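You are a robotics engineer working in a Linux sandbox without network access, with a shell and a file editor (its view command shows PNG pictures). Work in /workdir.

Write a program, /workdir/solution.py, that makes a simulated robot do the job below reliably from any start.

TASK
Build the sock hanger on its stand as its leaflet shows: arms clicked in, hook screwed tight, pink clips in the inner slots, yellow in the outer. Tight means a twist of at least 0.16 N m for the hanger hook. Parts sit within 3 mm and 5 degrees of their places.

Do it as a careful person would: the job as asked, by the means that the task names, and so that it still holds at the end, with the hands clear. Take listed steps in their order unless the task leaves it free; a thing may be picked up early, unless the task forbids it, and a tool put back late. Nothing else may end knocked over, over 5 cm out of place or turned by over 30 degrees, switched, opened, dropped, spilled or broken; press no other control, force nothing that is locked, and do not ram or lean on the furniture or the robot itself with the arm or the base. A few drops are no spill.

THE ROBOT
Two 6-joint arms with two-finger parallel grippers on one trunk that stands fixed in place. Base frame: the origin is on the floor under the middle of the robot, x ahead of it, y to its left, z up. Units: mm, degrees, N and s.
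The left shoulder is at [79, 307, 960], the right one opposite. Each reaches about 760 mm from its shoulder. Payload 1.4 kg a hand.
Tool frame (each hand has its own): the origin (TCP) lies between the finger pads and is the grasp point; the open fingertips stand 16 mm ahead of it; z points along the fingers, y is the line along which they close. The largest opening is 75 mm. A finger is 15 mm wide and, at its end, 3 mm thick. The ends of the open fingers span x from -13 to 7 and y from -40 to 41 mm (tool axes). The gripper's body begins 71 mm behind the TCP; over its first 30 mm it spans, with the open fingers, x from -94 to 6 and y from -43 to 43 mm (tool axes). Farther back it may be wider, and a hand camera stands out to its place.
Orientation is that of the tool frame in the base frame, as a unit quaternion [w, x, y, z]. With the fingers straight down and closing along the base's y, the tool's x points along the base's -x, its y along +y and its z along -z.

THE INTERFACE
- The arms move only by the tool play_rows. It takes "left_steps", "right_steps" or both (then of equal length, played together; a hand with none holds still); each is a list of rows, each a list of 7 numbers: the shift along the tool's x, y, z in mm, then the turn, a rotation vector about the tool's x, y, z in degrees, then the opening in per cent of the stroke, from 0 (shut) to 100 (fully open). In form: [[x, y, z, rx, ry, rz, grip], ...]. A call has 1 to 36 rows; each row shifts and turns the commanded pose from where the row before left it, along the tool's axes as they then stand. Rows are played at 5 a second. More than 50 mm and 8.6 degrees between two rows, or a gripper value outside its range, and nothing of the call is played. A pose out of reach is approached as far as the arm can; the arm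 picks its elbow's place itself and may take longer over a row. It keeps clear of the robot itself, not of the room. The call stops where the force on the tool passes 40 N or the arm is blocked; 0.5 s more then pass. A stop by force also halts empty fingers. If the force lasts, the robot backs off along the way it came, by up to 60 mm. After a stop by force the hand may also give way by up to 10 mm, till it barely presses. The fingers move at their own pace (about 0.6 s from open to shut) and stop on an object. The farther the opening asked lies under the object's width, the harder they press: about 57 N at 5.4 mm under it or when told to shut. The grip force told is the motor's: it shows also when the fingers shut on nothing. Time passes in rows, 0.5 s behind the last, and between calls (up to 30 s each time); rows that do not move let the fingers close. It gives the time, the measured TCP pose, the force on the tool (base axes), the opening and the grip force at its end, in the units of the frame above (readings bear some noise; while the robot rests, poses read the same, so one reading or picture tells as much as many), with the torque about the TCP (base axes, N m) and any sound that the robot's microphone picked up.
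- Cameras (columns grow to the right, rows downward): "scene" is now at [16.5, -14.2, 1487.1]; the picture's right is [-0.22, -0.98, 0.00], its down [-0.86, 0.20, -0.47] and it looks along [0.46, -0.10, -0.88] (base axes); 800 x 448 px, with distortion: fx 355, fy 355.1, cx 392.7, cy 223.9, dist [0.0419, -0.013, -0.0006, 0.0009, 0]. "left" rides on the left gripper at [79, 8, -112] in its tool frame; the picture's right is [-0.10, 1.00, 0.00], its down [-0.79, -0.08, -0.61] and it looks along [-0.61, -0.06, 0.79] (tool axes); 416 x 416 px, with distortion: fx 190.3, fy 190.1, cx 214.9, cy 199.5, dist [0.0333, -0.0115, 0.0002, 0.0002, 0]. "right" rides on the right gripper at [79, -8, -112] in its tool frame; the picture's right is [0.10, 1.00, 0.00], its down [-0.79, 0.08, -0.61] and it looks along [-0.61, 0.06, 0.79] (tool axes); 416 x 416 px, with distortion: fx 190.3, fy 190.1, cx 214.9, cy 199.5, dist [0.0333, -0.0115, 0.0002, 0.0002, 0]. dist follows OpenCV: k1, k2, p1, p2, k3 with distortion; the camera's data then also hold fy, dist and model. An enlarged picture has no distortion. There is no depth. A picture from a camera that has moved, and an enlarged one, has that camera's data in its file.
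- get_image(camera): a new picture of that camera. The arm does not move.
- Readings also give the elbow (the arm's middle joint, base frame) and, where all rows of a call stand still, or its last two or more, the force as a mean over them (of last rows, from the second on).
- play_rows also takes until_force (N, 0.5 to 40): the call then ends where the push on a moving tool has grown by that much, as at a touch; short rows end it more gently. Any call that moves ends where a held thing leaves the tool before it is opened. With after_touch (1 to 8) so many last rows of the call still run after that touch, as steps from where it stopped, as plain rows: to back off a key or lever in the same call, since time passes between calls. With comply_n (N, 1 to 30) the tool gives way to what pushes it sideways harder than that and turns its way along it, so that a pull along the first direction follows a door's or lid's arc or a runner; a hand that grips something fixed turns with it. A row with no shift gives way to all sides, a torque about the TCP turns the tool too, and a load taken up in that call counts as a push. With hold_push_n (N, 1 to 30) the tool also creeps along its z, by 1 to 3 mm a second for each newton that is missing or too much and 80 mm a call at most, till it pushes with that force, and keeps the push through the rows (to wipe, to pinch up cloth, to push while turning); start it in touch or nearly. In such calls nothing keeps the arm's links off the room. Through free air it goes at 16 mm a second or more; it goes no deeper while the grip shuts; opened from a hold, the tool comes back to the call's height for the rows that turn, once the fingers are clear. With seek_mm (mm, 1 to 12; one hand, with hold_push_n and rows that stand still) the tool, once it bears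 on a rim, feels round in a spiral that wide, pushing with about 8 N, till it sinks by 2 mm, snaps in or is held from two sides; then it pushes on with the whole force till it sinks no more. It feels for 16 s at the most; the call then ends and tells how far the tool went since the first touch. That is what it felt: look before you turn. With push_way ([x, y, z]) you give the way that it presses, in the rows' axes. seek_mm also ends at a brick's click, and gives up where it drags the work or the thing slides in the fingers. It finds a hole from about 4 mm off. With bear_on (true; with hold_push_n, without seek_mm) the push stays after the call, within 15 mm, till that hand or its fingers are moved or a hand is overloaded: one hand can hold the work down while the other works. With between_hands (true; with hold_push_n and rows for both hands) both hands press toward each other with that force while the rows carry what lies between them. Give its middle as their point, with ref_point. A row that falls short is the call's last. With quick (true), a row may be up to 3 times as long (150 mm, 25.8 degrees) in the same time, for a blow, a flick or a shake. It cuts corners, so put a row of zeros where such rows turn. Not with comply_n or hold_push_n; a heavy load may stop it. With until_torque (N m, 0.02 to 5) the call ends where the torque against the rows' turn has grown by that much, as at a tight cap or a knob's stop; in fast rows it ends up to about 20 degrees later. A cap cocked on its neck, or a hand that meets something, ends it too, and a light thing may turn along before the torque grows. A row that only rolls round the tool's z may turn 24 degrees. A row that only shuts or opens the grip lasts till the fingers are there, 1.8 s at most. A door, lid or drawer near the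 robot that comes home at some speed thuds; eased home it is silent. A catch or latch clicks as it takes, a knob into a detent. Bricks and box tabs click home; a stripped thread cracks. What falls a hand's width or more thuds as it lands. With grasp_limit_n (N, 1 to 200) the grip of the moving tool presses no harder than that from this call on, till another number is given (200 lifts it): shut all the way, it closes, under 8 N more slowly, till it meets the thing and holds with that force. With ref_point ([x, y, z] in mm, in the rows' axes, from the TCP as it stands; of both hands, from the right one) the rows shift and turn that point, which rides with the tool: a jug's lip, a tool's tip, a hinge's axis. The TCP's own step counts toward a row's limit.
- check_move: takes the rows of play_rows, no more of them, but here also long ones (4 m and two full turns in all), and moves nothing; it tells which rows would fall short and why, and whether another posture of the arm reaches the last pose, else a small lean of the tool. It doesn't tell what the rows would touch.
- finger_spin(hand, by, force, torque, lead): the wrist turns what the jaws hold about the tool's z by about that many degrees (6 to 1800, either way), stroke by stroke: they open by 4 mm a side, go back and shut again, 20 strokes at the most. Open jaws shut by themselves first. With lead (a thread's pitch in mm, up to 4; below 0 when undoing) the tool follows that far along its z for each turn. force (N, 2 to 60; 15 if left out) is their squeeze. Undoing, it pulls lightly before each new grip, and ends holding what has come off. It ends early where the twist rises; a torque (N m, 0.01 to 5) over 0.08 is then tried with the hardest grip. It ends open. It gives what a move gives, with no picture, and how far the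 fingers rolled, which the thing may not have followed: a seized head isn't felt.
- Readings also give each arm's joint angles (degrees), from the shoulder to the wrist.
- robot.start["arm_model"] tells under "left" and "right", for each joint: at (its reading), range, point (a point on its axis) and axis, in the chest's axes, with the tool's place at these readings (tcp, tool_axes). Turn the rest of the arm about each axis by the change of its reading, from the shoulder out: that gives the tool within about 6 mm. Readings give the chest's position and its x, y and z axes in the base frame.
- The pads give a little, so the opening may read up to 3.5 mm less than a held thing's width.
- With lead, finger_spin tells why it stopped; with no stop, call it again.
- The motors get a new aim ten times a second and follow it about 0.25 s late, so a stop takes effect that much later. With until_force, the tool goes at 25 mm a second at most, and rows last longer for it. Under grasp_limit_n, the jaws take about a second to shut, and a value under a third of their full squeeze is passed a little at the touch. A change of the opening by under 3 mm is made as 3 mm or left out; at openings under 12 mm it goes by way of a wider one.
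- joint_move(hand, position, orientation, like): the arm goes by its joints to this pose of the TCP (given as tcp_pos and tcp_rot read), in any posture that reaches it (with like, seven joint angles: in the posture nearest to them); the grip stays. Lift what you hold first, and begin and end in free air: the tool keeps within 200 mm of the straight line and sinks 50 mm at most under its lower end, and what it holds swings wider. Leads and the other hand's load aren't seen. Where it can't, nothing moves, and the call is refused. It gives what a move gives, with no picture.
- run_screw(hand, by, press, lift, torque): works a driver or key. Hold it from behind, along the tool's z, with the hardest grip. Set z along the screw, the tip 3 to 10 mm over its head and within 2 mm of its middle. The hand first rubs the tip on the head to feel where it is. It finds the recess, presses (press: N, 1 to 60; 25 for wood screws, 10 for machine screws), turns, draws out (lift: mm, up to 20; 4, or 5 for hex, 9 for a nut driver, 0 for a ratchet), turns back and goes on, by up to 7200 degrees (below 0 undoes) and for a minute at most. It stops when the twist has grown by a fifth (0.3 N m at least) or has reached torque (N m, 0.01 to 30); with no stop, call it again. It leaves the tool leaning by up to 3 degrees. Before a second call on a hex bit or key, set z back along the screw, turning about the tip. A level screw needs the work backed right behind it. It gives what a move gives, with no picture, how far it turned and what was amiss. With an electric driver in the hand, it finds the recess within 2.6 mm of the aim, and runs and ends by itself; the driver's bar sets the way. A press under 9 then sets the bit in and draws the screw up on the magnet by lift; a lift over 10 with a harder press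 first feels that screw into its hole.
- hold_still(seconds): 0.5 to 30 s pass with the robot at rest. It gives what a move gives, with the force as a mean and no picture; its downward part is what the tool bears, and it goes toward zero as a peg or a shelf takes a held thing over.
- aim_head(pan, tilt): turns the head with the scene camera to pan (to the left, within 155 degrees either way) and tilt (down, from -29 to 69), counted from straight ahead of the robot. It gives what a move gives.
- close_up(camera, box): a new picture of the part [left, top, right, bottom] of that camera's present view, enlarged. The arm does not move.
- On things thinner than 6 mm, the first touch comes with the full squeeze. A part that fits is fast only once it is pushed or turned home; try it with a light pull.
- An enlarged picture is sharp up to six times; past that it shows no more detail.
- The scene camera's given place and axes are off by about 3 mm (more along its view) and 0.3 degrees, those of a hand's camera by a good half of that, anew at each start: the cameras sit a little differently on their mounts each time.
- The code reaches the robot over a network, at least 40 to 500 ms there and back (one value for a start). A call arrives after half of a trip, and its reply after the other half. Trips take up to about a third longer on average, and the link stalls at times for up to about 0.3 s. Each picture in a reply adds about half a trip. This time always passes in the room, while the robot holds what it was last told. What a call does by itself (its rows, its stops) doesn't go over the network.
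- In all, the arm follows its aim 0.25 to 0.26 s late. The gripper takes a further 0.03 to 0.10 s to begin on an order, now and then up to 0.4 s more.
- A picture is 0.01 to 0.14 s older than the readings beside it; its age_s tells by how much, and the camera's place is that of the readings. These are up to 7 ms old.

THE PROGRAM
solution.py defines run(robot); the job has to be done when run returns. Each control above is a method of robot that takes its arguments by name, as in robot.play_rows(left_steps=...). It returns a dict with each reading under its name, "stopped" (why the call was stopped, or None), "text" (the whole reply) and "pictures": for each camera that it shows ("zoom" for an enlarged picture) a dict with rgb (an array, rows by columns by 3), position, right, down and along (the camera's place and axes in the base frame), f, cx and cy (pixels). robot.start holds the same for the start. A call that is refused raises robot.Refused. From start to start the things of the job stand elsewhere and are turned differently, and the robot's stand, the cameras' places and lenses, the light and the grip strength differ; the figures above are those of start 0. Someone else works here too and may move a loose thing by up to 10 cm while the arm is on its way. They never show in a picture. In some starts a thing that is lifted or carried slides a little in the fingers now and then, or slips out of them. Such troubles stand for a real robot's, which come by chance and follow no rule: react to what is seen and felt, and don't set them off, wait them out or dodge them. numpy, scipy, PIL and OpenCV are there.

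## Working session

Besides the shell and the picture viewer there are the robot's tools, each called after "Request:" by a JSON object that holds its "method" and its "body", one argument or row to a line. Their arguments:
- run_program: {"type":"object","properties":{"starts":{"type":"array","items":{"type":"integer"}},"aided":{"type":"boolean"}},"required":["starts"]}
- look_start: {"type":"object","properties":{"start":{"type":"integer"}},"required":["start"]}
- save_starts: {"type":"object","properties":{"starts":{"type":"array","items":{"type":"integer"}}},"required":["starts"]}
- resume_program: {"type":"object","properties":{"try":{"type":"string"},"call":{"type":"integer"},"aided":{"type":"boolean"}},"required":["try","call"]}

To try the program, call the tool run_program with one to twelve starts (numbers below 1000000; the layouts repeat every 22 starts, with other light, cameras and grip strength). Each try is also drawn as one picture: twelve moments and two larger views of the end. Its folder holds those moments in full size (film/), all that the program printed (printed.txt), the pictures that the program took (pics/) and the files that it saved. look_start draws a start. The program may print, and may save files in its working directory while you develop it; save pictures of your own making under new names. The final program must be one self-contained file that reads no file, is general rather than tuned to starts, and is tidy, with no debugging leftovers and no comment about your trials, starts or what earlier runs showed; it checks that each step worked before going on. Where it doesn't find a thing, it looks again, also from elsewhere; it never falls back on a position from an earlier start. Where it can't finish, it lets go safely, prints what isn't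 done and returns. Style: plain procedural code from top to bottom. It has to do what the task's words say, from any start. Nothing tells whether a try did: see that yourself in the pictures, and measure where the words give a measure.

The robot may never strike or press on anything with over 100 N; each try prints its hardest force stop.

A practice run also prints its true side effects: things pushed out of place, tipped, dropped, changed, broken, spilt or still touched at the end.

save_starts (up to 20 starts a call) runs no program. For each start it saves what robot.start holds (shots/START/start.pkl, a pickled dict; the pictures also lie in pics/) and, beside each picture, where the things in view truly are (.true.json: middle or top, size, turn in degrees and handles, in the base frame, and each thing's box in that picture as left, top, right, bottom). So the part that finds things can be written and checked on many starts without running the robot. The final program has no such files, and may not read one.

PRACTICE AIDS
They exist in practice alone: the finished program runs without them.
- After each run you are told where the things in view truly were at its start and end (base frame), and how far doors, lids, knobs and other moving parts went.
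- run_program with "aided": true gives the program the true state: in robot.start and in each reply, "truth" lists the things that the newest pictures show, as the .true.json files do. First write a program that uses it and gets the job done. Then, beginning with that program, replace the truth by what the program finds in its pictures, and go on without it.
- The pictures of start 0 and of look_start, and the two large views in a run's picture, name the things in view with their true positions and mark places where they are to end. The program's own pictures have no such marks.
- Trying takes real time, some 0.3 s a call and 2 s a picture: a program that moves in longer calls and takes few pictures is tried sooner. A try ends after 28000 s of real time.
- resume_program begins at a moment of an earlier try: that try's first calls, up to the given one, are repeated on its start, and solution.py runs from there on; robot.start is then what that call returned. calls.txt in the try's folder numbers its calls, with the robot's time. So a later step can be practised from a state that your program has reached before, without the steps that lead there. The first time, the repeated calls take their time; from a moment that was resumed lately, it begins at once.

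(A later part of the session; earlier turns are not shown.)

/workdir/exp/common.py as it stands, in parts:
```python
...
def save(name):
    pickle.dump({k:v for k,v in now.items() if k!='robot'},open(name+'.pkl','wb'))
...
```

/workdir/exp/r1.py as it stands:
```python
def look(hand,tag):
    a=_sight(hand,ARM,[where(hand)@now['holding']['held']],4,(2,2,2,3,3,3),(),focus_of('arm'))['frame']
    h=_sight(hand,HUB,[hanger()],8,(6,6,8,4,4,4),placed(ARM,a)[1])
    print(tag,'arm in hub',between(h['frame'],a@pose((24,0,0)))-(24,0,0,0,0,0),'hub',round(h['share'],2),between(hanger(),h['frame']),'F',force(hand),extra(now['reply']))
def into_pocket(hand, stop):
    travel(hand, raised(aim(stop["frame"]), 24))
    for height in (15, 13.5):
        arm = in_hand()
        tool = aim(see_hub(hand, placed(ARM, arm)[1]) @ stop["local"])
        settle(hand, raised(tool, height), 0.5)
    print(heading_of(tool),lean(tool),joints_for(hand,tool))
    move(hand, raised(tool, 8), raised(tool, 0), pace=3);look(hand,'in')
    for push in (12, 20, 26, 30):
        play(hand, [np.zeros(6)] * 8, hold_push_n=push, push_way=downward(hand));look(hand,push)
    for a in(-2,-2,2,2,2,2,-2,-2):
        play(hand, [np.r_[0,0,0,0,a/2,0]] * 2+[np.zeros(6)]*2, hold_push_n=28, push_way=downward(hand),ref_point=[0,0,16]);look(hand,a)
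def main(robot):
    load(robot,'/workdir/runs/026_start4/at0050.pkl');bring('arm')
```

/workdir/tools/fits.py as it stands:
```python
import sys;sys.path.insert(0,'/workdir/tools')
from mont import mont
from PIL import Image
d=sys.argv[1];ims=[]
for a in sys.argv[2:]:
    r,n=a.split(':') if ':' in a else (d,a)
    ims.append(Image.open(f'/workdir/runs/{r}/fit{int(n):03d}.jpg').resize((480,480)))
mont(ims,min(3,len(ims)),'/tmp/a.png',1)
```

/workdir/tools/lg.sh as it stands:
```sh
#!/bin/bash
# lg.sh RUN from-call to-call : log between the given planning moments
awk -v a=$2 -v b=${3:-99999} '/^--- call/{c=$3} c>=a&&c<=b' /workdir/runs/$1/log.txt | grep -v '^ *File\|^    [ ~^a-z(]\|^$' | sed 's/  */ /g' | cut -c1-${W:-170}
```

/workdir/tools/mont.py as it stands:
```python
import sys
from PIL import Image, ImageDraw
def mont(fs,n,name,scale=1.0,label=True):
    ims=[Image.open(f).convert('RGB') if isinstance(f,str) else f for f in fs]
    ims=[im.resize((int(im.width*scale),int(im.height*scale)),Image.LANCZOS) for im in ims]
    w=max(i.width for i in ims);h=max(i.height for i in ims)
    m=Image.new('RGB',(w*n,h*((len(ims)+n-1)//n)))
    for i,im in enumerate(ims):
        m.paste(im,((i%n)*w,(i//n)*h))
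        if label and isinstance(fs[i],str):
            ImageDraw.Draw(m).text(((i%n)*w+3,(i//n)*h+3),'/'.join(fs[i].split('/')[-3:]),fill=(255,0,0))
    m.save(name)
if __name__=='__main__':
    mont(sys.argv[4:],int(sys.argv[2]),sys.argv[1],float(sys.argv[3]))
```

View /tmp/a.png

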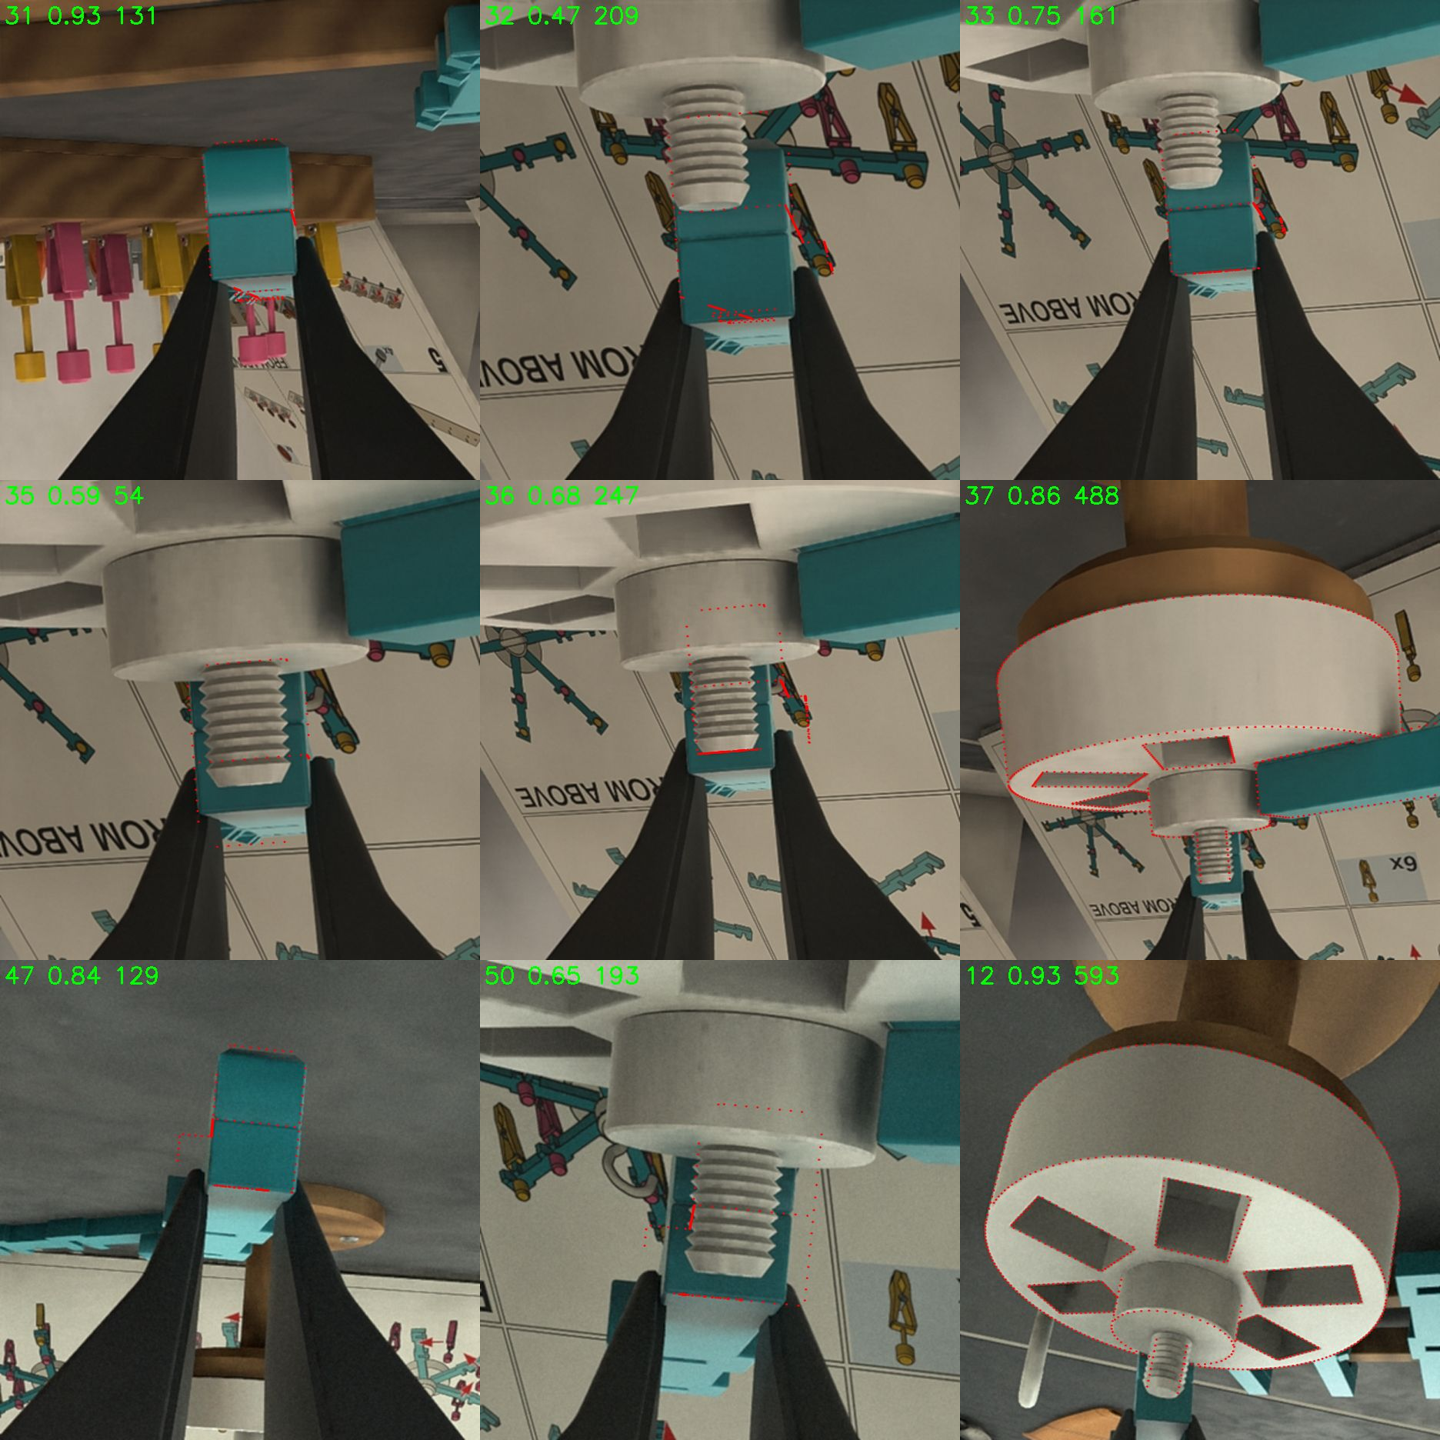

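```bash
cd /workdir; ls runs/033_start2 | grep pano; python3 - <<'E'
import sys;sys.path.insert(0,'tools')
from PIL import Image
import glob
p=sorted(glob.glob('runs/033_start2/pano*'))
a=Image.open(p[-1]).crop((500,100,1900,900))
b=Image.open('runs/033_start2/fit079.jpg').resize((500,500));c=Image.open('runs/033_start2/fit063.jpg').resize((500,500));d=Image.open('runs/033_start2/fit068.jpg').resize((400,400))
m=Image.new('RGB',(1400,1300));m.paste(a,(0,0));m.paste(b,(0,800));m.paste(c,(500,800));m.paste(d,(1000,800));m.save('/tmp/a.png')
E
```

```text
pano0050.jpg
pano0066.jpg
pano0275.jpg
pano0468.jpg
pano0477.jpg
pano0486.jpg
pano0495.jpg
pano0504.jpg
```

View /tmp/a.png

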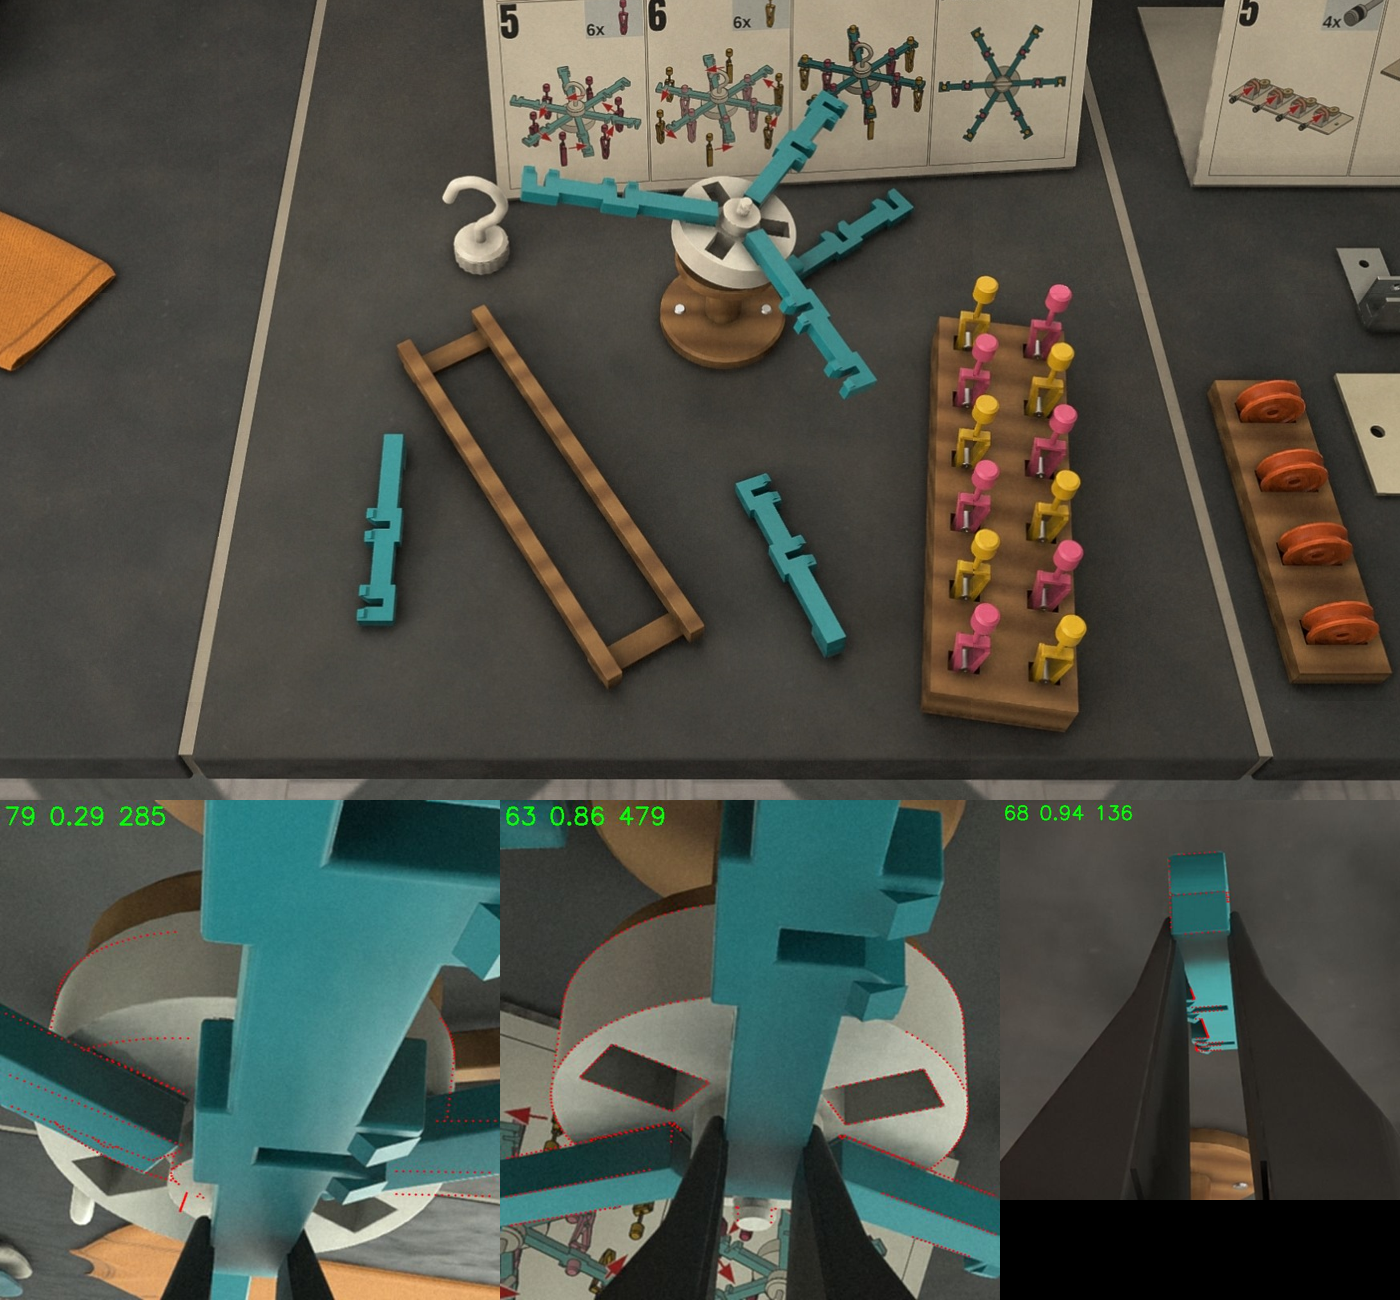

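```bash
cd /workdir; W=330 tools/lg.sh 033_start7 0 | grep -v 'check' | cut -c1-330 | head -70
```

```text
survey [('arm', [186.0, 142.0, 738.0], 0), ('arm', [313.0, 286.0, 737.0], 0), ('arm', [344.0, 322.0, 737.0], 0), ('arm', [218.0, 178.0, 737.0], 0), ('arm', [250.0, 214.0, 737.0], 0), ('arm', [281.0, 250.0, 737.0], 0), ('hook', [451.0, 145.0, 720.0], 1)] 12 built 0 twist 0.0
block -7.1 [0. 0. 0.]
survey [('arm', [186.0, 142.0, 738.0], 0), ('arm', [313.0, 286.0, 737.0], 0), ('arm', [344.0, 322.0, 737.0], 0), ('arm', [218.0, 178.0, 737.0], 0), ('arm', [250.0, 214.0, 737.0], 0), ('arm', [281.0, 250.0, 737.0], 0), ('hook', [451.0, 145.0, 720.0], 1)] 12 built 0 twist 0.0
block -2.9 [-2.42 0.22 -0.9 ]
survey [('arm', [186.0, 142.0, 738.0], 0), ('arm', [313.0, 286.0, 737.0], 0), ('arm', [344.0, 322.0, 737.0], 0), ('arm', [218.0, 178.0, 737.0], 0), ('arm', [250.0, 214.0, 737.0], 0), ('arm', [281.0, 250.0, 737.0], 0), ('hook', [451.0, 145.0, 720.0], 1)] 12 built 0 twist 0.0
block 3.6 [ -6.83 -0.39 177.77]
--- call 82 real 113
115.7 hook table [451. 145. 720.] left -> table None via -140 25 [7.0]
 fit 1 find l 0.74 380 [ 0.26 0.2 -0.22 0.41 -2.04 1.5 ]
 fit 2 find l 0.7 369 [-0.67 0.56 -0.12 0.11 0.09 -0.75]
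 settle 3 [-1.55 0.15 -0.66 -0.27 0.05 0.02] 62
 fit 3 in_hand l 0.9 277 [-1.12 -0.69 -0.05 -1.26 1.68 -0.15]
 fit 4 in_hand l 0.86 280 [-0.14 -0.11 -0.16 -0.07 0.01 -0.37]
 fit 5 find l 0.8 380 [ 0.26 -0.36 1.26 0.97 -2.06 0.63]
--- call 104 real 143
154.5 arm table [218. 178. 737.] right -> table None via 20 36 [2.2, 3.9, 7.0, 0.1, 0.1, 1.8]
 fit 6 find r 0.93 242 [-0.26 0.77 -0.95 0.48 -0.65 0.01]
 fit 7 find r 0.89 235 [-1.03 -1.17 -1.12 -0.17 0.08 0.1 ]
 play#114 pick r t 177.8 [241.34 156. 759.19] F [ 1. -1.8 2.1] op 28.1 ["right hand out of reach, approached as far as the arm can: row 2 (row 2: the arm would meet the robot's body; short by 4.0 mm and 0.0 degrees)"]
SETBACK the fingers met something beside the arm part
survey [('arm', [186.0, 142.0, 738.0], 0), ('arm', [313.0, 286.0, 737.0], 0), ('arm', [344.0, 322.0, 737.0], 0), ('arm', [218.0, 178.0, 737.0], 0), ('arm', [250.0, 214.0, 737.0], 0), ('arm', [281.0, 250.0, 737.0], 0), ('hook', [342.0, -39.0, 719.0], 0)] 12 built 0 twist 0.0
block 3.6 [0. 0. 0.]
--- call 127 real 174
189.0 arm table [250. 214. 737.] right -> table None via 20 41 [2.2, 3.9, 7.1, 0.1, 0.1, 1.8]
 fit 8 find r 0.91 245 [-0.76 -0.2 -0.9 0.17 -0.62 0.08]
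 fit 9 find r 0.87 235 [-1.6 -1.17 -1.59 -0.23 0.19 0.29]
 fit 10 in_hand r 0.81 219 [ 0.03 -0.21 -0.47 1.29 -1.37 0.16]
 fit 11 in_hand r 0.76 195 [-0.77 -0.12 -0.3 0.39 0.23 -0.1 ]
 fit 12 find r 0.82 243 [ 0.69 -0.12 -0.51 0.03 -0.29 0.07]
--- call 147 real 199
227.2 arm table [430. 65. 733.] left -> pocket ('arm', 2) -45 25 [2.2, 2.6, 0.0, 0.0, 0.1, 1.8]
 fit 13 find l 0.95 239 [-0.83 1.07 -0.59 -0.02 0.22 -0.05]
 fit 14 find l 0.91 229 [ 0.58 0.59 0.1 -0.14 0.09 -0.02]
 fit 15 in_hand l 0.88 193 [ 0.89 -0.28 -0.82 -1.74 -0.6 0.3 ]
 fit 16 in_hand l 0.9 186 [-0.05 -0.07 0. 0.01 0.11 0.12]
 fit 17 see_hub l 0.96 373 [ 0.4 -0.36 -0.38 -0.23 0.02 -0.06]
 fit 18 in_hand l 0.89 186 [-0.06 0. 0.02 0.12 0.05 0.02]
 fit 19 see_hub l 0.95 374 [ 0.61 -0. 0.14 -0.14 -0.01 0.07]
down l t 264.8 [524.61 115.71 830.22] [ 0.4 0.74 0.46 -0.09 -0.13 0.18] F [-0.6 0.5 3.7] op 10.7 
 play#175 into_pocket 10 l t 267.0 [524.73 115.31 828.48] F [-6. 1.8 10.5] op 10.7 
 play#176 into_pocket 26 l t 269.2 [523.58 114.04 824.05] F [-6.8 3.8 26.5] op 10.7 ['heard: snap']
--- call 179 real 236
273.6 arm table [313. 286. 737.] left -> pocket ('arm', 0) 15 20 [2.2, 0.2]
 fit 20 find l 0.95 330 [-0.38 1.09 0.32 0.17 0.25 0.26]
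 fit 21 find l 0.89 276 [ 0.74 -0.17 -0.52 0.1 -0.14 -0.11]
 fit 22 in_hand l 0.95 128 [ 1.57 -0.23 -0.58 -0.19 -0.17 0.02]
 fit 23 in_hand l 0.96 90 [-0.17 0.19 0.23 -0.04 0.22 -0.07]
 fit 24 see_hub l 0.88 633 [ 1.94 -2.74 2.3 -0.33 -0.27 -0.58]
 settle 5 [-2.57 -1.08 -1.76 0.46 -0.62 -0.25] 13
 fit 25 in_hand l 0.89 91 [ 0.14 -0.04 -0.1 0.46 -0.02 0.06]
 fit 26 see_hub l 0.88 621 [ 1.88 -1.7 1.2 -0.11 -0.16 0.07]
down l t 306.2 [568.57 97.33 831.5 ] [0.27 0.95 0.58 0.19 0.14 0.08] F [ 0.4 -0.3 2.4] op 10.7 
 play#208 into_pocket 10 l t 308.4 [568.19 96.96 829.4 ] F [ 5.2 -2. 10.5] op 10.7 
 play#209 into_pocket 26 l t 310.6 [567.74 97.69 824.08] F [-3.8 0.9 25.7] op 10.7 ['heard: snap']
--- call 213 real 273
315.8 arm table [186. 142. 738.] right -> pocket ('arm', 4) 74 40 [0.2]
 fit 27 find r 0.93 257 [-0.24 1.5 -1.64 -0.02 -0.81 -0.17]
 play#219 pick r t 332.1 [211.03 117.76 781.39] F [-3.1 -5.5 0.9] op 27.7 ["right hand out of reach, approached as far as the arm can: row 2 (row 2: the arm would meet the robot's body; short by 6.0 mm and 0.0 degrees)"]
SETBACK the fingers met something beside the arm part
survey [('arm', [281.0, 250.0, 737.0], 0), ('arm', [344.0, 322.0, 737.0], 0), ('arm', [218.0, 178.0, 737.0], 0), ('arm', [186.0, 142.0, 738.0], 0), ('hook', [342.0, -39.0, 720.0], 0)] 12 built 2 twist -0.9
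block 3.6 [0. 0. 0.]
--- call 231 real 297
341.9 arm table [218. 178. 737.] right -> pocket ('arm', 4) 74 50 [2.3]
 fit 28 find r 0.84 248 [-0.06 0.56 -2.48 -0.05 -0.52 0.06]
 fit 29 find r 0.81 250 [-1.47 -0.45 -0.24 -0.09 0.3 -0.04]
 fit 30 in_hand r 0.41 241 [-0.38 -0.9 4.88 1.15 -0.03 0.35]
SETBACK the arm part is not seen in the fingers
survey [('arm', [186.0, 142.0, 738.0], 0), ('arm', [430.0, -58.0, 733.0], 6), ('arm', [344.0, 322.0, 737.0], 0), ('arm', [281.0, 250.0, 737.0], 0), ('hook', [342.0, -39.0, 719.0], 0)] 12 built 2 twist -0.9
block 3.5 [0. 0. 0.]
--- call 258 real 337
```

```bash
cd /workdir; W=330 tools/lg.sh 033_start10 0 | grep -v 'check\| fit' | cut -c1-260 | head -50;echo; W=400 tools/lg.sh 033_start0 250 | grep -v 'check' | head -30
```

```text
survey [('arm', [490.0, 228.0, 738.0], 0), ('arm', [689.0, 93.0, 737.0], 1), ('arm', [530.0, 201.0, 737.0], 0), ('arm', [609.0, 147.0, 738.0], 1), ('arm', [570.0, 174.0, 737.0], 1), ('arm', [649.0, 120.0, 737.0], 1), ('hook', [696.0, -23.0, 740.0], 100)] 12 bu
block -73.2 [0. 0. 0.]
survey [('arm', [490.0, 228.0, 738.0], 0), ('arm', [689.0, 93.0, 737.0], 1), ('arm', [530.0, 201.0, 737.0], 0), ('arm', [609.0, 147.0, 738.0], 1), ('arm', [570.0, 174.0, 737.0], 1), ('arm', [649.0, 120.0, 737.0], 1), ('hook', [696.0, -23.0, 740.0], 100)] 12 bu
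block -37.2 [-40.98 7.33 165.29]
--- call 65 real 91
88.3 arm table [490. 228. 738.] left -> table None via -120 31 [8.0, 0.1, 0.1, 0.2, 5.7, 8.0]
 settle 3 [ 1.08 1.43 0.79 -0.15 0.27 0.3 ] 45
--- call 87 real 117
130.0 arm table [282. -45. 732.] right -> pocket ('arm', 0) 45 20 [1.0, 0.1, 0.1, 0.7, 2.7, 1.0]
 settle 3 [-0.52 0.98 -0.53 -0.14 0.03 -0.09] 51
down r t 170.6 [ 534.92 -105.6 835.05] [-0.59 -1.51 6.47 -0.05 -0.26 -0.03] F [ 2.9 2.4 12.8] op 10.6 
 play#118 into_pocket 10 r t 172.8 [ 535.02 -105.59 835.25] F [ 0.7 0.5 11.3] op 10.6 
 settle 5 [ 1.34 0.69 0.91 -0.04 0.17 -0.05] 31
 settle 5 [ 1.7 1.06 1.56 0.06 0.29 -0.03] 30
down r t 190.3 [ 534.6 -105.11 835.24] [-1.3 0.2 7.1 0.16 -0.57 0.03] F [ 2.7 1.2 13.9] op 10.6 
 play#136 into_pocket 10 r t 192.6 [ 534.7 -105.21 835.14] F [ 1.9 1.4 13.2] op 10.6 
 settle 5 [-1.1 -0.34 0.81 0.11 -0.09 0.1 ] 30
 settle 5 [-1.39 -0.85 -1.81 -0. -0.17 0.19] 32
down r t 209.7 [ 536.44 -103.84 828.41] [ 0.83 1.68 0.06 0.07 -0.22 0.21] F [2.4 0.7 1.4] op 10.6 
 play#155 into_pocket 10 r t 211.9 [ 536.33 -103.57 826.14] F [-3.1 -1.4 10.8] op 10.6 
 play#156 into_pocket 26 r t 214.2 [ 535.82 -103.52 821.97] F [-3.7 -2. 25.7] op 10.6 ['heard: snap']
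--- call 160 real 193
220.1 arm table [530. 201. 737.] right -> pocket ('arm', 4) 3.5 -255 45 [0.1, 6.1]
 settle 5 [-1.52 -1.06 -0.03 0.12 -0.22 -0.4 ] 16
down r t 255.4 [ 525.95 -155.43 829.74] [-0.67 1.52 2.39 0.21 0.36 -0.2 ] F [ 2.9 -0.1 3.4] op 10.6 
 play#190 into_pocket 10 r t 257.7 [ 525.87 -154.34 826.65] F [ 2.9 -2.9 11. ] op 10.6 
 play#191 into_pocket 26 r t 260.0 [ 524.88 -154.16 820.72] F [-0.5 -8.5 25.4] op 10.8 ['heard: snap']
--- call 195 real 233
265.9 arm table [570. 174. 737.] left -> pocket ('arm', 2) -15 40 [0.1]
 settle 5 [-1.48 -0.89 -0.7 -0.21 -0.37 0.06] 34
 settle 5 [ 1.12 -0.19 1.35 0.28 0.01 0.02] 34
down l t 310.6 [ 492.44 -111.08 834.61] [ 2.89 -0.4 6.78 -0.02 -1.16 0.39] F [-0.1 -1.5 10.7] op 10.6 
 play#227 into_pocket 10 l t 313.0 [ 492.56 -111.08 833.79] F [-2.4 1. 11.7] op 10.6 
down l t 330.4 [ 487.93 -113.32 828.67] [-0.12 -0.15 1.43 -0.26 -0.15 0.11] F [-1.1 0.7 3.9] op 10.6 
 play#245 into_pocket 10 l t 332.6 [ 489.17 -113.02 826.06] F [-7.7 7.9 10.2] op 10.6 
 play#246 into_pocket 26 l t 334.9 [ 489.76 -111.78 820.88] F [-11.5 6.1 25.7] op 10.6 ['heard: snap']
--- call 250 real 295
340.9 arm table [609. 147. 738.] left -> table None via -120 51 [3.9, 3.6, 11.2]
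 settle 3 [-0.56 1.58 -2. -0.27 0.09 0.28] -1
--- call 272 real 319
374.2 arm table [283. -45. 732.] right -> pocket ('arm', 5) -15 20 [1.1, 8.0, 1.0]
 settle 5 [ 0.94 0.26 0.88 -0.13 0.08 0.06] 27
down r t 416.6 [ 543.71 -128.01 830.1 ] [ 0.56 0.09 1.22 -0.11 -0.4 0.02] F [0.2 0.8 1.8] op 10.6 
 play#301 into_pocket 10 r t 418.9 [ 544.01 -127.42 827.61] F [ 4.2 2.3 11.1] op 10.6 
 play#302 into_pocket 26 r t 421.2 [ 543.61 -128.07 823.14] F [-3.6 -1.5 25.6] op 10.6 ['heard: snap']
--- call 305 real 359
SETBACK no way was found to bring a arm to its place
survey [('arm', [649.0, 120.0, 737.0], 1), ('arm', [689.0, 93.0, 737.0], 1), ('hook', [695.0, -23.0, 741.0], 100)] 12 built 4 twist 0.1
block -37.2 [0. 0. 0.]
--- call 318 real 382

--- call 250 real 270
320.4 arm table [358. -13. 733.] right -> pocket ('arm', 3) 30 25 [1.0, 4.2]
 fit 44 find r 0.9 247 [-3.12 -0.35 -1.79 1.02 -0.24 -0.08]
 fit 45 find r 0.82 236 [-0.35 -1.98 0.14 -0.68 -0.08 0.25]
 fit 46 in_hand r 0.82 190 [-1.04 0.31 0.93 3.38 0.28 -0.06]
 fit 47 in_hand r 0.79 182 [ 0.17 -0.06 -0.36 -0.28 -0.27 0.01]
 fit 48 see_hub r 0.73 471 [ 0.32 -0.55 -0.3 0.24 0.13 0.41]
 fit 49 in_hand r 0.76 182 [ 0.07 0. 0.01 -0.07 -0.03 0. ]
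 fit 50 see_hub r 0.64 458 [ 0.53 -1.27 -0.02 0.22 0.05 -0.02]
 fit 51 see_hub r 0.7 489 [ 0.48 -1.27 0.04 0.24 0.11 0.05]
down r t 352.9 [528.85 -86.58 828.94] [ 0.76 0.45 0.31 -0.05 -0.02 -0.15] F [-0.6 -0.3 3.9] op 10.8 
 play#276 into_pocket 10 r t 355.0 [528.76 -86.58 827.44] F [ 2.7 1.2 11.9] op 10.8 
 play#277 into_pocket 26 r t 357.2 [527.8 -86.9 823.07] F [-10.1 -3.6 26.6] op 10.8 ['heard: snap']
--- call 280 real 302
361.5 arm table [444. 214. 736.] left -> pocket ('arm', 5) -30 45 [4.2]
 fit 52 find l 0.89 412 [-4.16 2.78 1.91 -0.54 0.86 0.24]
 fit 53 find l 0.86 354 [-0.48 -0.14 -1.2 0.15 -0.16 0.12]
 fit 54 in_hand l 0.95 145 [ 2.23 0.16 -0.84 -0.04 -0.04 -0.16]
 fit 55 in_hand l 0.93 146 [-0.48 0.12 0.14 0.15 0.06 -0. ]
 fit 56 see_hub l 0.74 792 [ 1.24 0.92 -0.67 -0.22 -0.11 0.37]
 fit 57 in_hand l 0.86 145 [ 0.56 -0.05 0.13 0.09 0.12 0.04]
 fit 58 see_hub l 0.78 740 [ 0.84 0.56 0.51 -0.31 -0.17 -0.01]
down l t 395.1 [569.94 -76.94 828.97] [ 0.57 -0.86 0.24 -0.07 -0.2 -0.06] F [-0.6 0.2 2.4] op 10.8 
 play#305 into_pocket 10 l t 397.2 [570.69 -77.65 825.08] F [-10.7 8.4 12. ] op 10.8 
 play#306 into_pocket 26 l t 399.4 [570.96 -76.79 820.13] F [-15.1 10.8 26.7] op 10.8 ['heard: snap']
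--- call 309 real 336
403.7 hook table [619. 106. 741.] left -> table None via 67 19 [26.1]
 fit 59 find l 0.84 301 [-3.39 1. -2.64 1.24 0.42 -3.12]
 fit 60 find l 0.09 316 [-2.68 -1.93 4.67 -0.51 -0.73 -0.13]
SETBACK the hook part is not where it was seen
```

```bash
cd /workdir; W=400 tools/lg.sh 033_start7 258 | grep -v 'check' | cut -c1-300 | head -50;  W=400 tools/lg.sh 033_start0 309 | grep -v 'check' | head -12; python3 tools/fits.py 033_start0 59 60 033_start7:29 033_start7:30; grep -n 'def mont' -A12 tools/mont.py
```

```text
--- call 258 real 337
387.2 arm table [430. -58. 733.] left -> pocket ('arm', 4) 3.5 74 11 [3.7]
 fit 31 find l 0.98 247 [-0.32 -0.34 -0.5 -0.5 0.07 0.24]
 fit 32 find l 0.96 237 [-0.94 2.18 -0.43 -0.19 0.08 -0.23]
 fit 33 in_hand l 0.92 192 [-0.55 0.24 0.21 0.02 0.21 0.13]
 fit 34 in_hand l 0.85 189 [ 0.21 -0.22 -0.04 0.03 -0.38 0.05]
 fit 35 see_hub l 0.87 377 [ 1.87 -0.35 1.66 -0.21 -0.23 -0.33]
 fit 36 in_hand l 0.82 189 [ 0.09 0.01 -0.02 0.12 -0.16 -0.01]
 fit 37 see_hub l 0.87 387 [ 1.13 0.11 -0.17 0.11 -0.03 0.01]
down l t 429.1 [534.6 64.55 830.47] [-1.12 -0.41 1.51 -0.23 -0.39 -0.24] F [ 7. -2.7 7.8] op 10.7 
 play#286 into_pocket 10 l t 431.3 [534.71 63.77 828.54] F [ 3.7 -2.4 11.8] op 10.9 
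 play#287 into_pocket 26 l t 433.5 [534.94 63.6 822.88] F [-5. 3.6 25.8] op 10.9 ['heard: snap']
--- call 292 real 376
440.3 arm table [186. 142. 738.] right -> pocket ('arm', 3) 14 45 [7.0, 7.2, 4.0]
 fit 38 find r 0.9 251 [-1.57 0.68 -2.22 0.17 -0.68 0.1 ]
 play#298 pick r t 457.1 [212.29 120.15 770.12] F [0.6 0. 2.1] op 27.7 ["right hand out of reach, approached as far as the arm can: row 3 (row 3: the arm would meet the robot's body; short by 5.0 mm and 0.0 degrees)"]
SETBACK the fingers met something beside the arm part
survey [('arm', [186.0, 142.0, 738.0], 0), ('arm', [344.0, 322.0, 737.0], 0), ('arm', [281.0, 250.0, 737.0], 0), ('hook', [342.0, -39.0, 719.0], 0)] 12 built 3 twist -1.0
block 3.5 [0. 0. 0.]
--- call 312 real 404
468.8 arm table [344. 322. 737.] left -> table None via -140 6 [4.4, 7.4, 4.0]
 fit 39 find l 0.95 303 [ 0.18 1.61 -0.19 0.52 0.35 0.23]
 fit 40 find l 0.94 257 [ 0.4 -0.86 0.22 -0.17 0.08 -0.22]
 fit 41 in_hand l 0.99 87 [ 0.65 -0.38 -0.35 -0.85 -0.26 0.34]
 fit 42 in_hand l 0.95 83 [ 0.09 0.03 0.16 -0.31 0.13 -0.08]
 fit 43 find l 0.96 313 [ 0.15 -1.51 -0.87 0.75 -0.11 0.73]
--- call 330 real 420
498.4 arm table [416. 109. 732.] left -> pocket ('arm', 3) 14 30 [3.7, 0.0, 4.4]
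 fit 44 find l 0.93 237 [ 0.44 0.66 0.17 -0.59 -0.09 -0.11]
 fit 45 find l 0.93 228 [ 0.51 -0.01 -0.4 -0.13 0.06 -0.02]
 fit 46 in_hand l 0.92 196 [-0.01 0.25 0.04 0.16 -0.02 -0.22]
 fit 47 in_hand l 0.9 185 [-0.23 0.1 -0.28 0.43 0.03 0.05]
 fit 48 see_hub l 0.82 439 [ 0.17 -0.42 -0.35 0.01 0.22 -0.18]
 fit 49 in_hand l 0.87 185 [-0.11 -0.08 -0.02 -0.12 0.05 0.06]
 fit 50 see_hub l 0.82 425 [1.04 0.46 0.2 0.04 0.27 0.28]
down l t 530.8 [514.21 85.51 830.05] [ 0.1 0.64 0.49 -0.07 -0.15 0.1 ] F [-4.4 3. 0.7] op 10.7 
 play#356 into_pocket 10 l t 533.0 [514.24 85.34 827.85] F [-5.2 2.7 12.3] op 10.7 
 play#357 into_pocket 26 l t 535.2 [513.92 85.89 823.64] F [-9.1 1.6 26.2] op 10.7 ['heard: snap']
--- call 360 real 446
540.0 arm table [281. 250. 737.] left -> pocket ('arm', 1) 2.0999999999999996 74 15 [4.4, 4.4]
 fit 51 find l 0.94 311 [-0.19 0.56 0.47 0.41 0.36 0.19]
 fit 52 find l 0.91 263 [ 0.86 -0.45 -0.27 -0.11 -0.12 -0.15]
 fit 53 in_hand l 0.93 140 [ 0.98 -0.32 -1.1 -1.05 -0.5 0.07]
 fit 54 in_hand l 0.96 92 [-0.02 0.03 -0.29 -0.68 -0.14 -0.17]
 fit 55 see_hub l 0.85 864 [ 2.02 -1.56 0.23 -0.07 -0.07 -0.51]
 fit 56 in_hand l 0.9 98 [ 0.79 -0.03 -0.36 0.46 0.1 0.08]
 fit 57 see_hub l 0.87 846 [ 3.91 -1.59 0.78 -0.14 0.02 0.08]
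 settle 5 [ 0.15 1.27 1.98 -0.3 -0.01 0.23] 4
down l t 576.1 [553.58 113.87 833.31] [-1.02 0.51 1.69 0.29 0.26 0.23] F [ 2.7 -0.5 2.1] op 10.7 
 play#391 into_pocket 10 l t 578.4 [553.6 113.5 830.06] F [-1. 0.8 9.5] op 10.7 
--- call 309 real 336
403.7 hook table [619. 106. 741.] left -> table None via 67 19 [26.1]
 fit 59 find l 0.84 301 [-3.39 1. -2.64 1.24 0.42 -3.12]
 fit 60 find l 0.09 316 [-2.68 -1.93 4.67 -0.51 -0.73 -0.13]
SETBACK the hook part is not where it was seen
 play#318 release l t 421.4 [610.16 106.59 754.13] F [-4.3 1.5 -3.3] op 63.6 stopped in row 2 (left hand): the force on the tool passed its limit at 40 N (the readings are from after the stop); the commanded pose is now the measured one ['stopped in row 2 (left hand): the force on the tool passed its limit at 40 N (the readings are from after the stop); the commanded pose is now the measured one']
survey [('hook', [587.0, 70.0, 742.0], 102)] 12 built 6 twist 0.3
block 44.7 [0. 0. 0.]
--- call 330 real 364
SETBACK no way was found to bring a hook to its place
survey [('hook', [587.0, 70.0, 742.0], 102)] 12 built 6 twist 0.4
block 44.7 [0. 0. 0.]
3:def mont(fs,n,name,scale=1.0,label=True):
4-    ims=[Image.open(f).convert('RGB') if isinstance(f,str) else f for f in fs]
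5-    ims=[im.resize((int(im.width*scale),int(im.height*scale)),Image.LANCZOS) for im in ims]
6-    w=max(i.width for i in ims);h=max(i.height for i in ims)
7-    m=Image.new('RGB',(w*n,h*((len(ims)+n-1)//n)))
8-    for i,im in enumerate(ims):
9-        m.paste(im,((i%n)*w,(i//n)*h))
10-        if label and isinstance(fs[i],str):
11-            ImageDraw.Draw(m).text(((i%n)*w+3,(i//n)*h+3),'/'.join(fs[i].split('/')[-3:]),fill=(255,0,0))
12-    m.save(name)
13-if __name__=='__main__':
14-    mont(sys.argv[4:],int(sys.argv[2]),sys.argv[1],float(sys.argv[3]))
```

View /tmp/a.png

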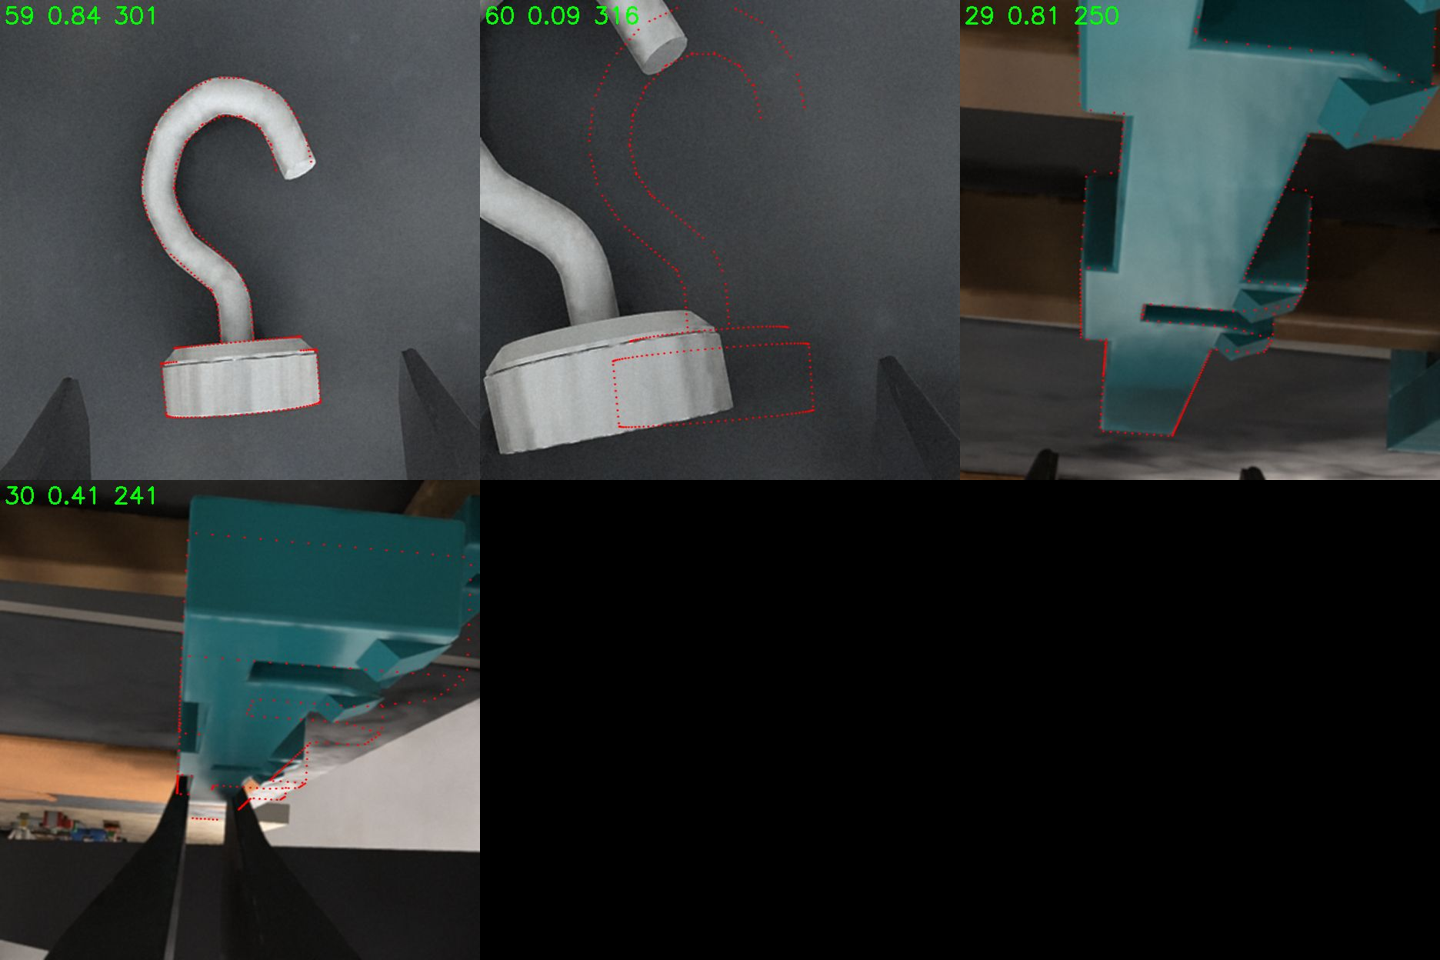

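```bash
cd /workdir; cat tools/r1.py; cat tools/r2.py; cat tools/dev.py | head -40; cat tools/lay.py | head -40; grep -n '' runs/033_start0/calls.txt | sed -n 308,320p | cut -c1-200
```

```text
exec(open('/workdir/tools/lay.py').read().split("if __name__")[0])
now.update(pickle.load(open('/workdir/runs/029_start0/at0050.pkl','rb')))
now['errors']={h:USUAL_ERRORS for h in HANDS}
kit=KIT['arm']
for s in range(22):
    hub,block,T=layout(s);now.update(hub=hub,twist=0);out=[]
    for k in range(6):
        row=[]
        for roll,yaw in ((0,0),(0,2),(3,0),(3,2),(5,0),(5,2),(7,2),(9,2)):
            best=-99
            for a,b in itertools.product((1,-1),(1,-1)):
                st=askew(on_hanger('arm',k),a*roll,b*yaw);tools=st['frame']@kit['grips'];u=kit['fine']&(TILTS>=-10)&(TILTS<=55)
                for h in HANDS:best=max(best,np.minimum(reserve(h,tools[u]),reserve(h,raised(tools[u],20))).max())
            row.append(round(best))
        if row[0]<14:out.append((k,row))
    print(s,hub[:2,3].round(),round(bearing(hub[:3,0])),out)
exec(open('/workdir/tools/lay.py').read().split("if __name__")[0])
def desc(T):return '%.0f/%.0f'%(bearing(T[:3,1])-90,np.degrees(np.arctan2(-T[2,0],-T[2,2])))
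def setup(s):
    now.update(pickle.load(open('/workdir/runs/029_start0/at0050.pkl','rb')));now['errors']={h:USUAL_ERRORS for h in HANDS}
    hub,block,T=layout(s);now.update(hub=hub,twist=0,clutter=np.zeros((0,3)));put(block)
def put(block):
    now.update(block=block,things=[dict(kind=('pink','yellow')[(i+i//6)%2],frame=block@h,site='hole') for i,h in enumerate(HOLES)])
if __name__=='__main__':
  for s in range(22):
    setup(s);home=now['block'];t0=time.time();out=[]
    for _ in range(4):
        c=clearance(now['block'])
        if c>=1:break
        p=plan_push(home)
        if not p:out.append('NONE');break
        hand,first,way=p;b=now['block'];spot=apply(inv(b),apply(first,(0,0,13))+17*unit(way))[:2]
        for _ in range(round((size(way)-11)/5)):b=pushed(b,spot,5*unit(way))
        put(b);out.append((round(c),hand[0],desc(first),spot.round().tolist(),round(size(way)-11),'->',round(clearance(b)),round(size(between(home,b)[:2])),round(between(home,b)[5])))
    if out:print(s,*out,round(time.time()-t0))
import glob,json,pickle,sys,time,os
for _f in sorted(glob.glob('/workdir/src/*.py')): exec(compile(open(_f).read(),_f,'exec'))
from PIL import Image
sys.path.insert(0,'/workdir/tools')
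from mont import mont
np.set_printoptions(precision=2,suppress=True,linewidth=170)
def loadpic(f):
    p=json.load(open(f.replace('.png','.json')))
    p['rgb']=cv2.imread(f)[:,:,::-1].copy()
    return p
def draw(p,m,X,cover=(),scale=2,im=None,col=(255,0,0)):
    if im is None:im=cv2.resize(p['rgb'],None,fx=scale,fy=scale,interpolation=cv2.INTER_CUBIC)
    for u in in_sight(p,m,X,cover)[1]:
        cv2.circle(im,tuple(int(v) for v in((u+.5)*scale-.5)*16),12,col,-1,cv2.LINE_AA,4)
    return im
def sheet(ims,n,scale=1,name='/tmp/a.png'):
    mont([Image.fromarray(i) if isinstance(i,np.ndarray) else i for i in ims],n,name,scale)
import inspect
def defaults(fn):return {k:v.default for k,v in inspect.signature(fn).parameters.items() if v.default is not inspect._empty}
_ns=[];_mode=[None,0]
def edge(start,end,first,second,curved=False):
    start,end=np.array(start,float),np.array(end,float);n=max(1,round(size(end-start)/1.2))
    if _mode[0]=='rec':_ns.append(n)
    if _mode[0]=='play':n=_ns[_mode[1]];_mode[1]+=1
    return [[*(start+(end-start)*(i+.5)/n),*unit(end-start),*first,*second,curved] for i in range(n)]
def bundle(fn,par,free,obs,Xs,spans,sig=None,psig=3):
    """obs: (picture, group, args, cover, pre) ; view = pre@Xs[group]"""
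    X0=list(Xs);par=dict(par);p0=dict(par);nf=len(free);D=np.zeros((len(Xs),6));sig=np.array(sig if sig is not None else [[10]*6]*len(Xs),float)
    for span in spans:
        cache={};A=[];b=[];w=[]
        for p,g,args,cover,pre in obs:
            if args not in cache:
                _ns.clear();_mode[0]='rec';m=fn(*args,**par);J=[]
                for k in free:
                    _mode[:]=['play',0];J.append((fn(*args,**{**par,k:par[k]+.01})[0][:,:3]-m[0][:,:3]))
                _mode[0]=None;cache[args]=m,J
            m,J=cache[args];X=pre@nudged(X0[g],D[g])
            rows,spots,nn=in_sight(p,m,X,cover)
            if len(rows)<5:continue
            off,wt=nearest_edges(p,spots,nn,span);P=m[0][rows,:3]
exec(open('/workdir/tools/dev.py').read())
H=pickle.load(open('tools/hubs.pkl','rb'))
def truth(s):
    out=[]
    for f in glob.glob(f'shots/{s}/pics/*.true.json'):
        for t in json.load(open(f))['things']:
            if not any(t['name']==o['name'] and t['centre']==o['centre'] for o in out):out.append(t)
    return out
def layout(s):
    T=truth(s);e=np.array([16,-14,1487.]);hub=e+(H[s]-e)*(1487-809.5)/(1487-815)
    hub=spin({1:15,7:15,10:45,12:45}.get(s,30),hub)
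    C=[t for t in T if 'clip' in t['name']];yaw=C[0]['yaw'];P=np.array([t['centre'] for t in C]);L=apply(spin(-yaw),P)
    pts=[(x,y) for x in(L[:,0].min(),L[:,0].max()) for y in L[:,1].min()+44*np.arange(6)]
    block=spin(yaw,apply(spin(yaw),(*np.mean(pts,0),720)))
    return hub,block,T
if __name__=='__main__':
  for s in range(22):
    hub,block,T=layout(s);clips=apply(block,[(x,y,0) for x in(-22,22) for y in np.arange(-110,111,44)])
    best=[];leg=[]
    for k in range(6):
        A=hub@spin(60*k);l=apply(inv(A),clips);best.append(np.hypot(np.clip(l[:,0]-136,0,None)+np.clip(-l[:,0],0,None),np.clip(abs(l[:,1]+1.5)-10.5,0,None)).min()-6.5)
        for x in(76,125):
            b=apply(inv(block),apply(A,(x,0,0)));leg.append(max(abs(b[0])-44,abs(b[1])-132))
    print(s,hub[:2,3].round(0),'nearest clip',np.hypot(*(clips-hub[:3,3])[:,:2].T).min().round(0),'bar-head gap',np.sort(best)[:2].round(0),'slot-block',np.sort(leg)[:3].round(0),len([t for t in T if 'clip' in t['name']]),[(t['centre'],t['yaw'],t['tilt'],t['size']) for t in T if 'hook' in t['name']])
308:308 402.1 s play_rows
309:309 403.7 s play_rows
310:310 409.5 s play_rows
311:311 414.7 s play_rows
312:312 416.3 s play_rows
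313:313 416.3 s close_up
314:314 417.8 s play_rows
315:315 417.9 s close_up
316:316 419.1 s play_rows
317:317 420.5 s play_rows
318:318 421.4 s play_rows
319:319 422.9 s play_rows
320:320 429.8 s play_rows
```

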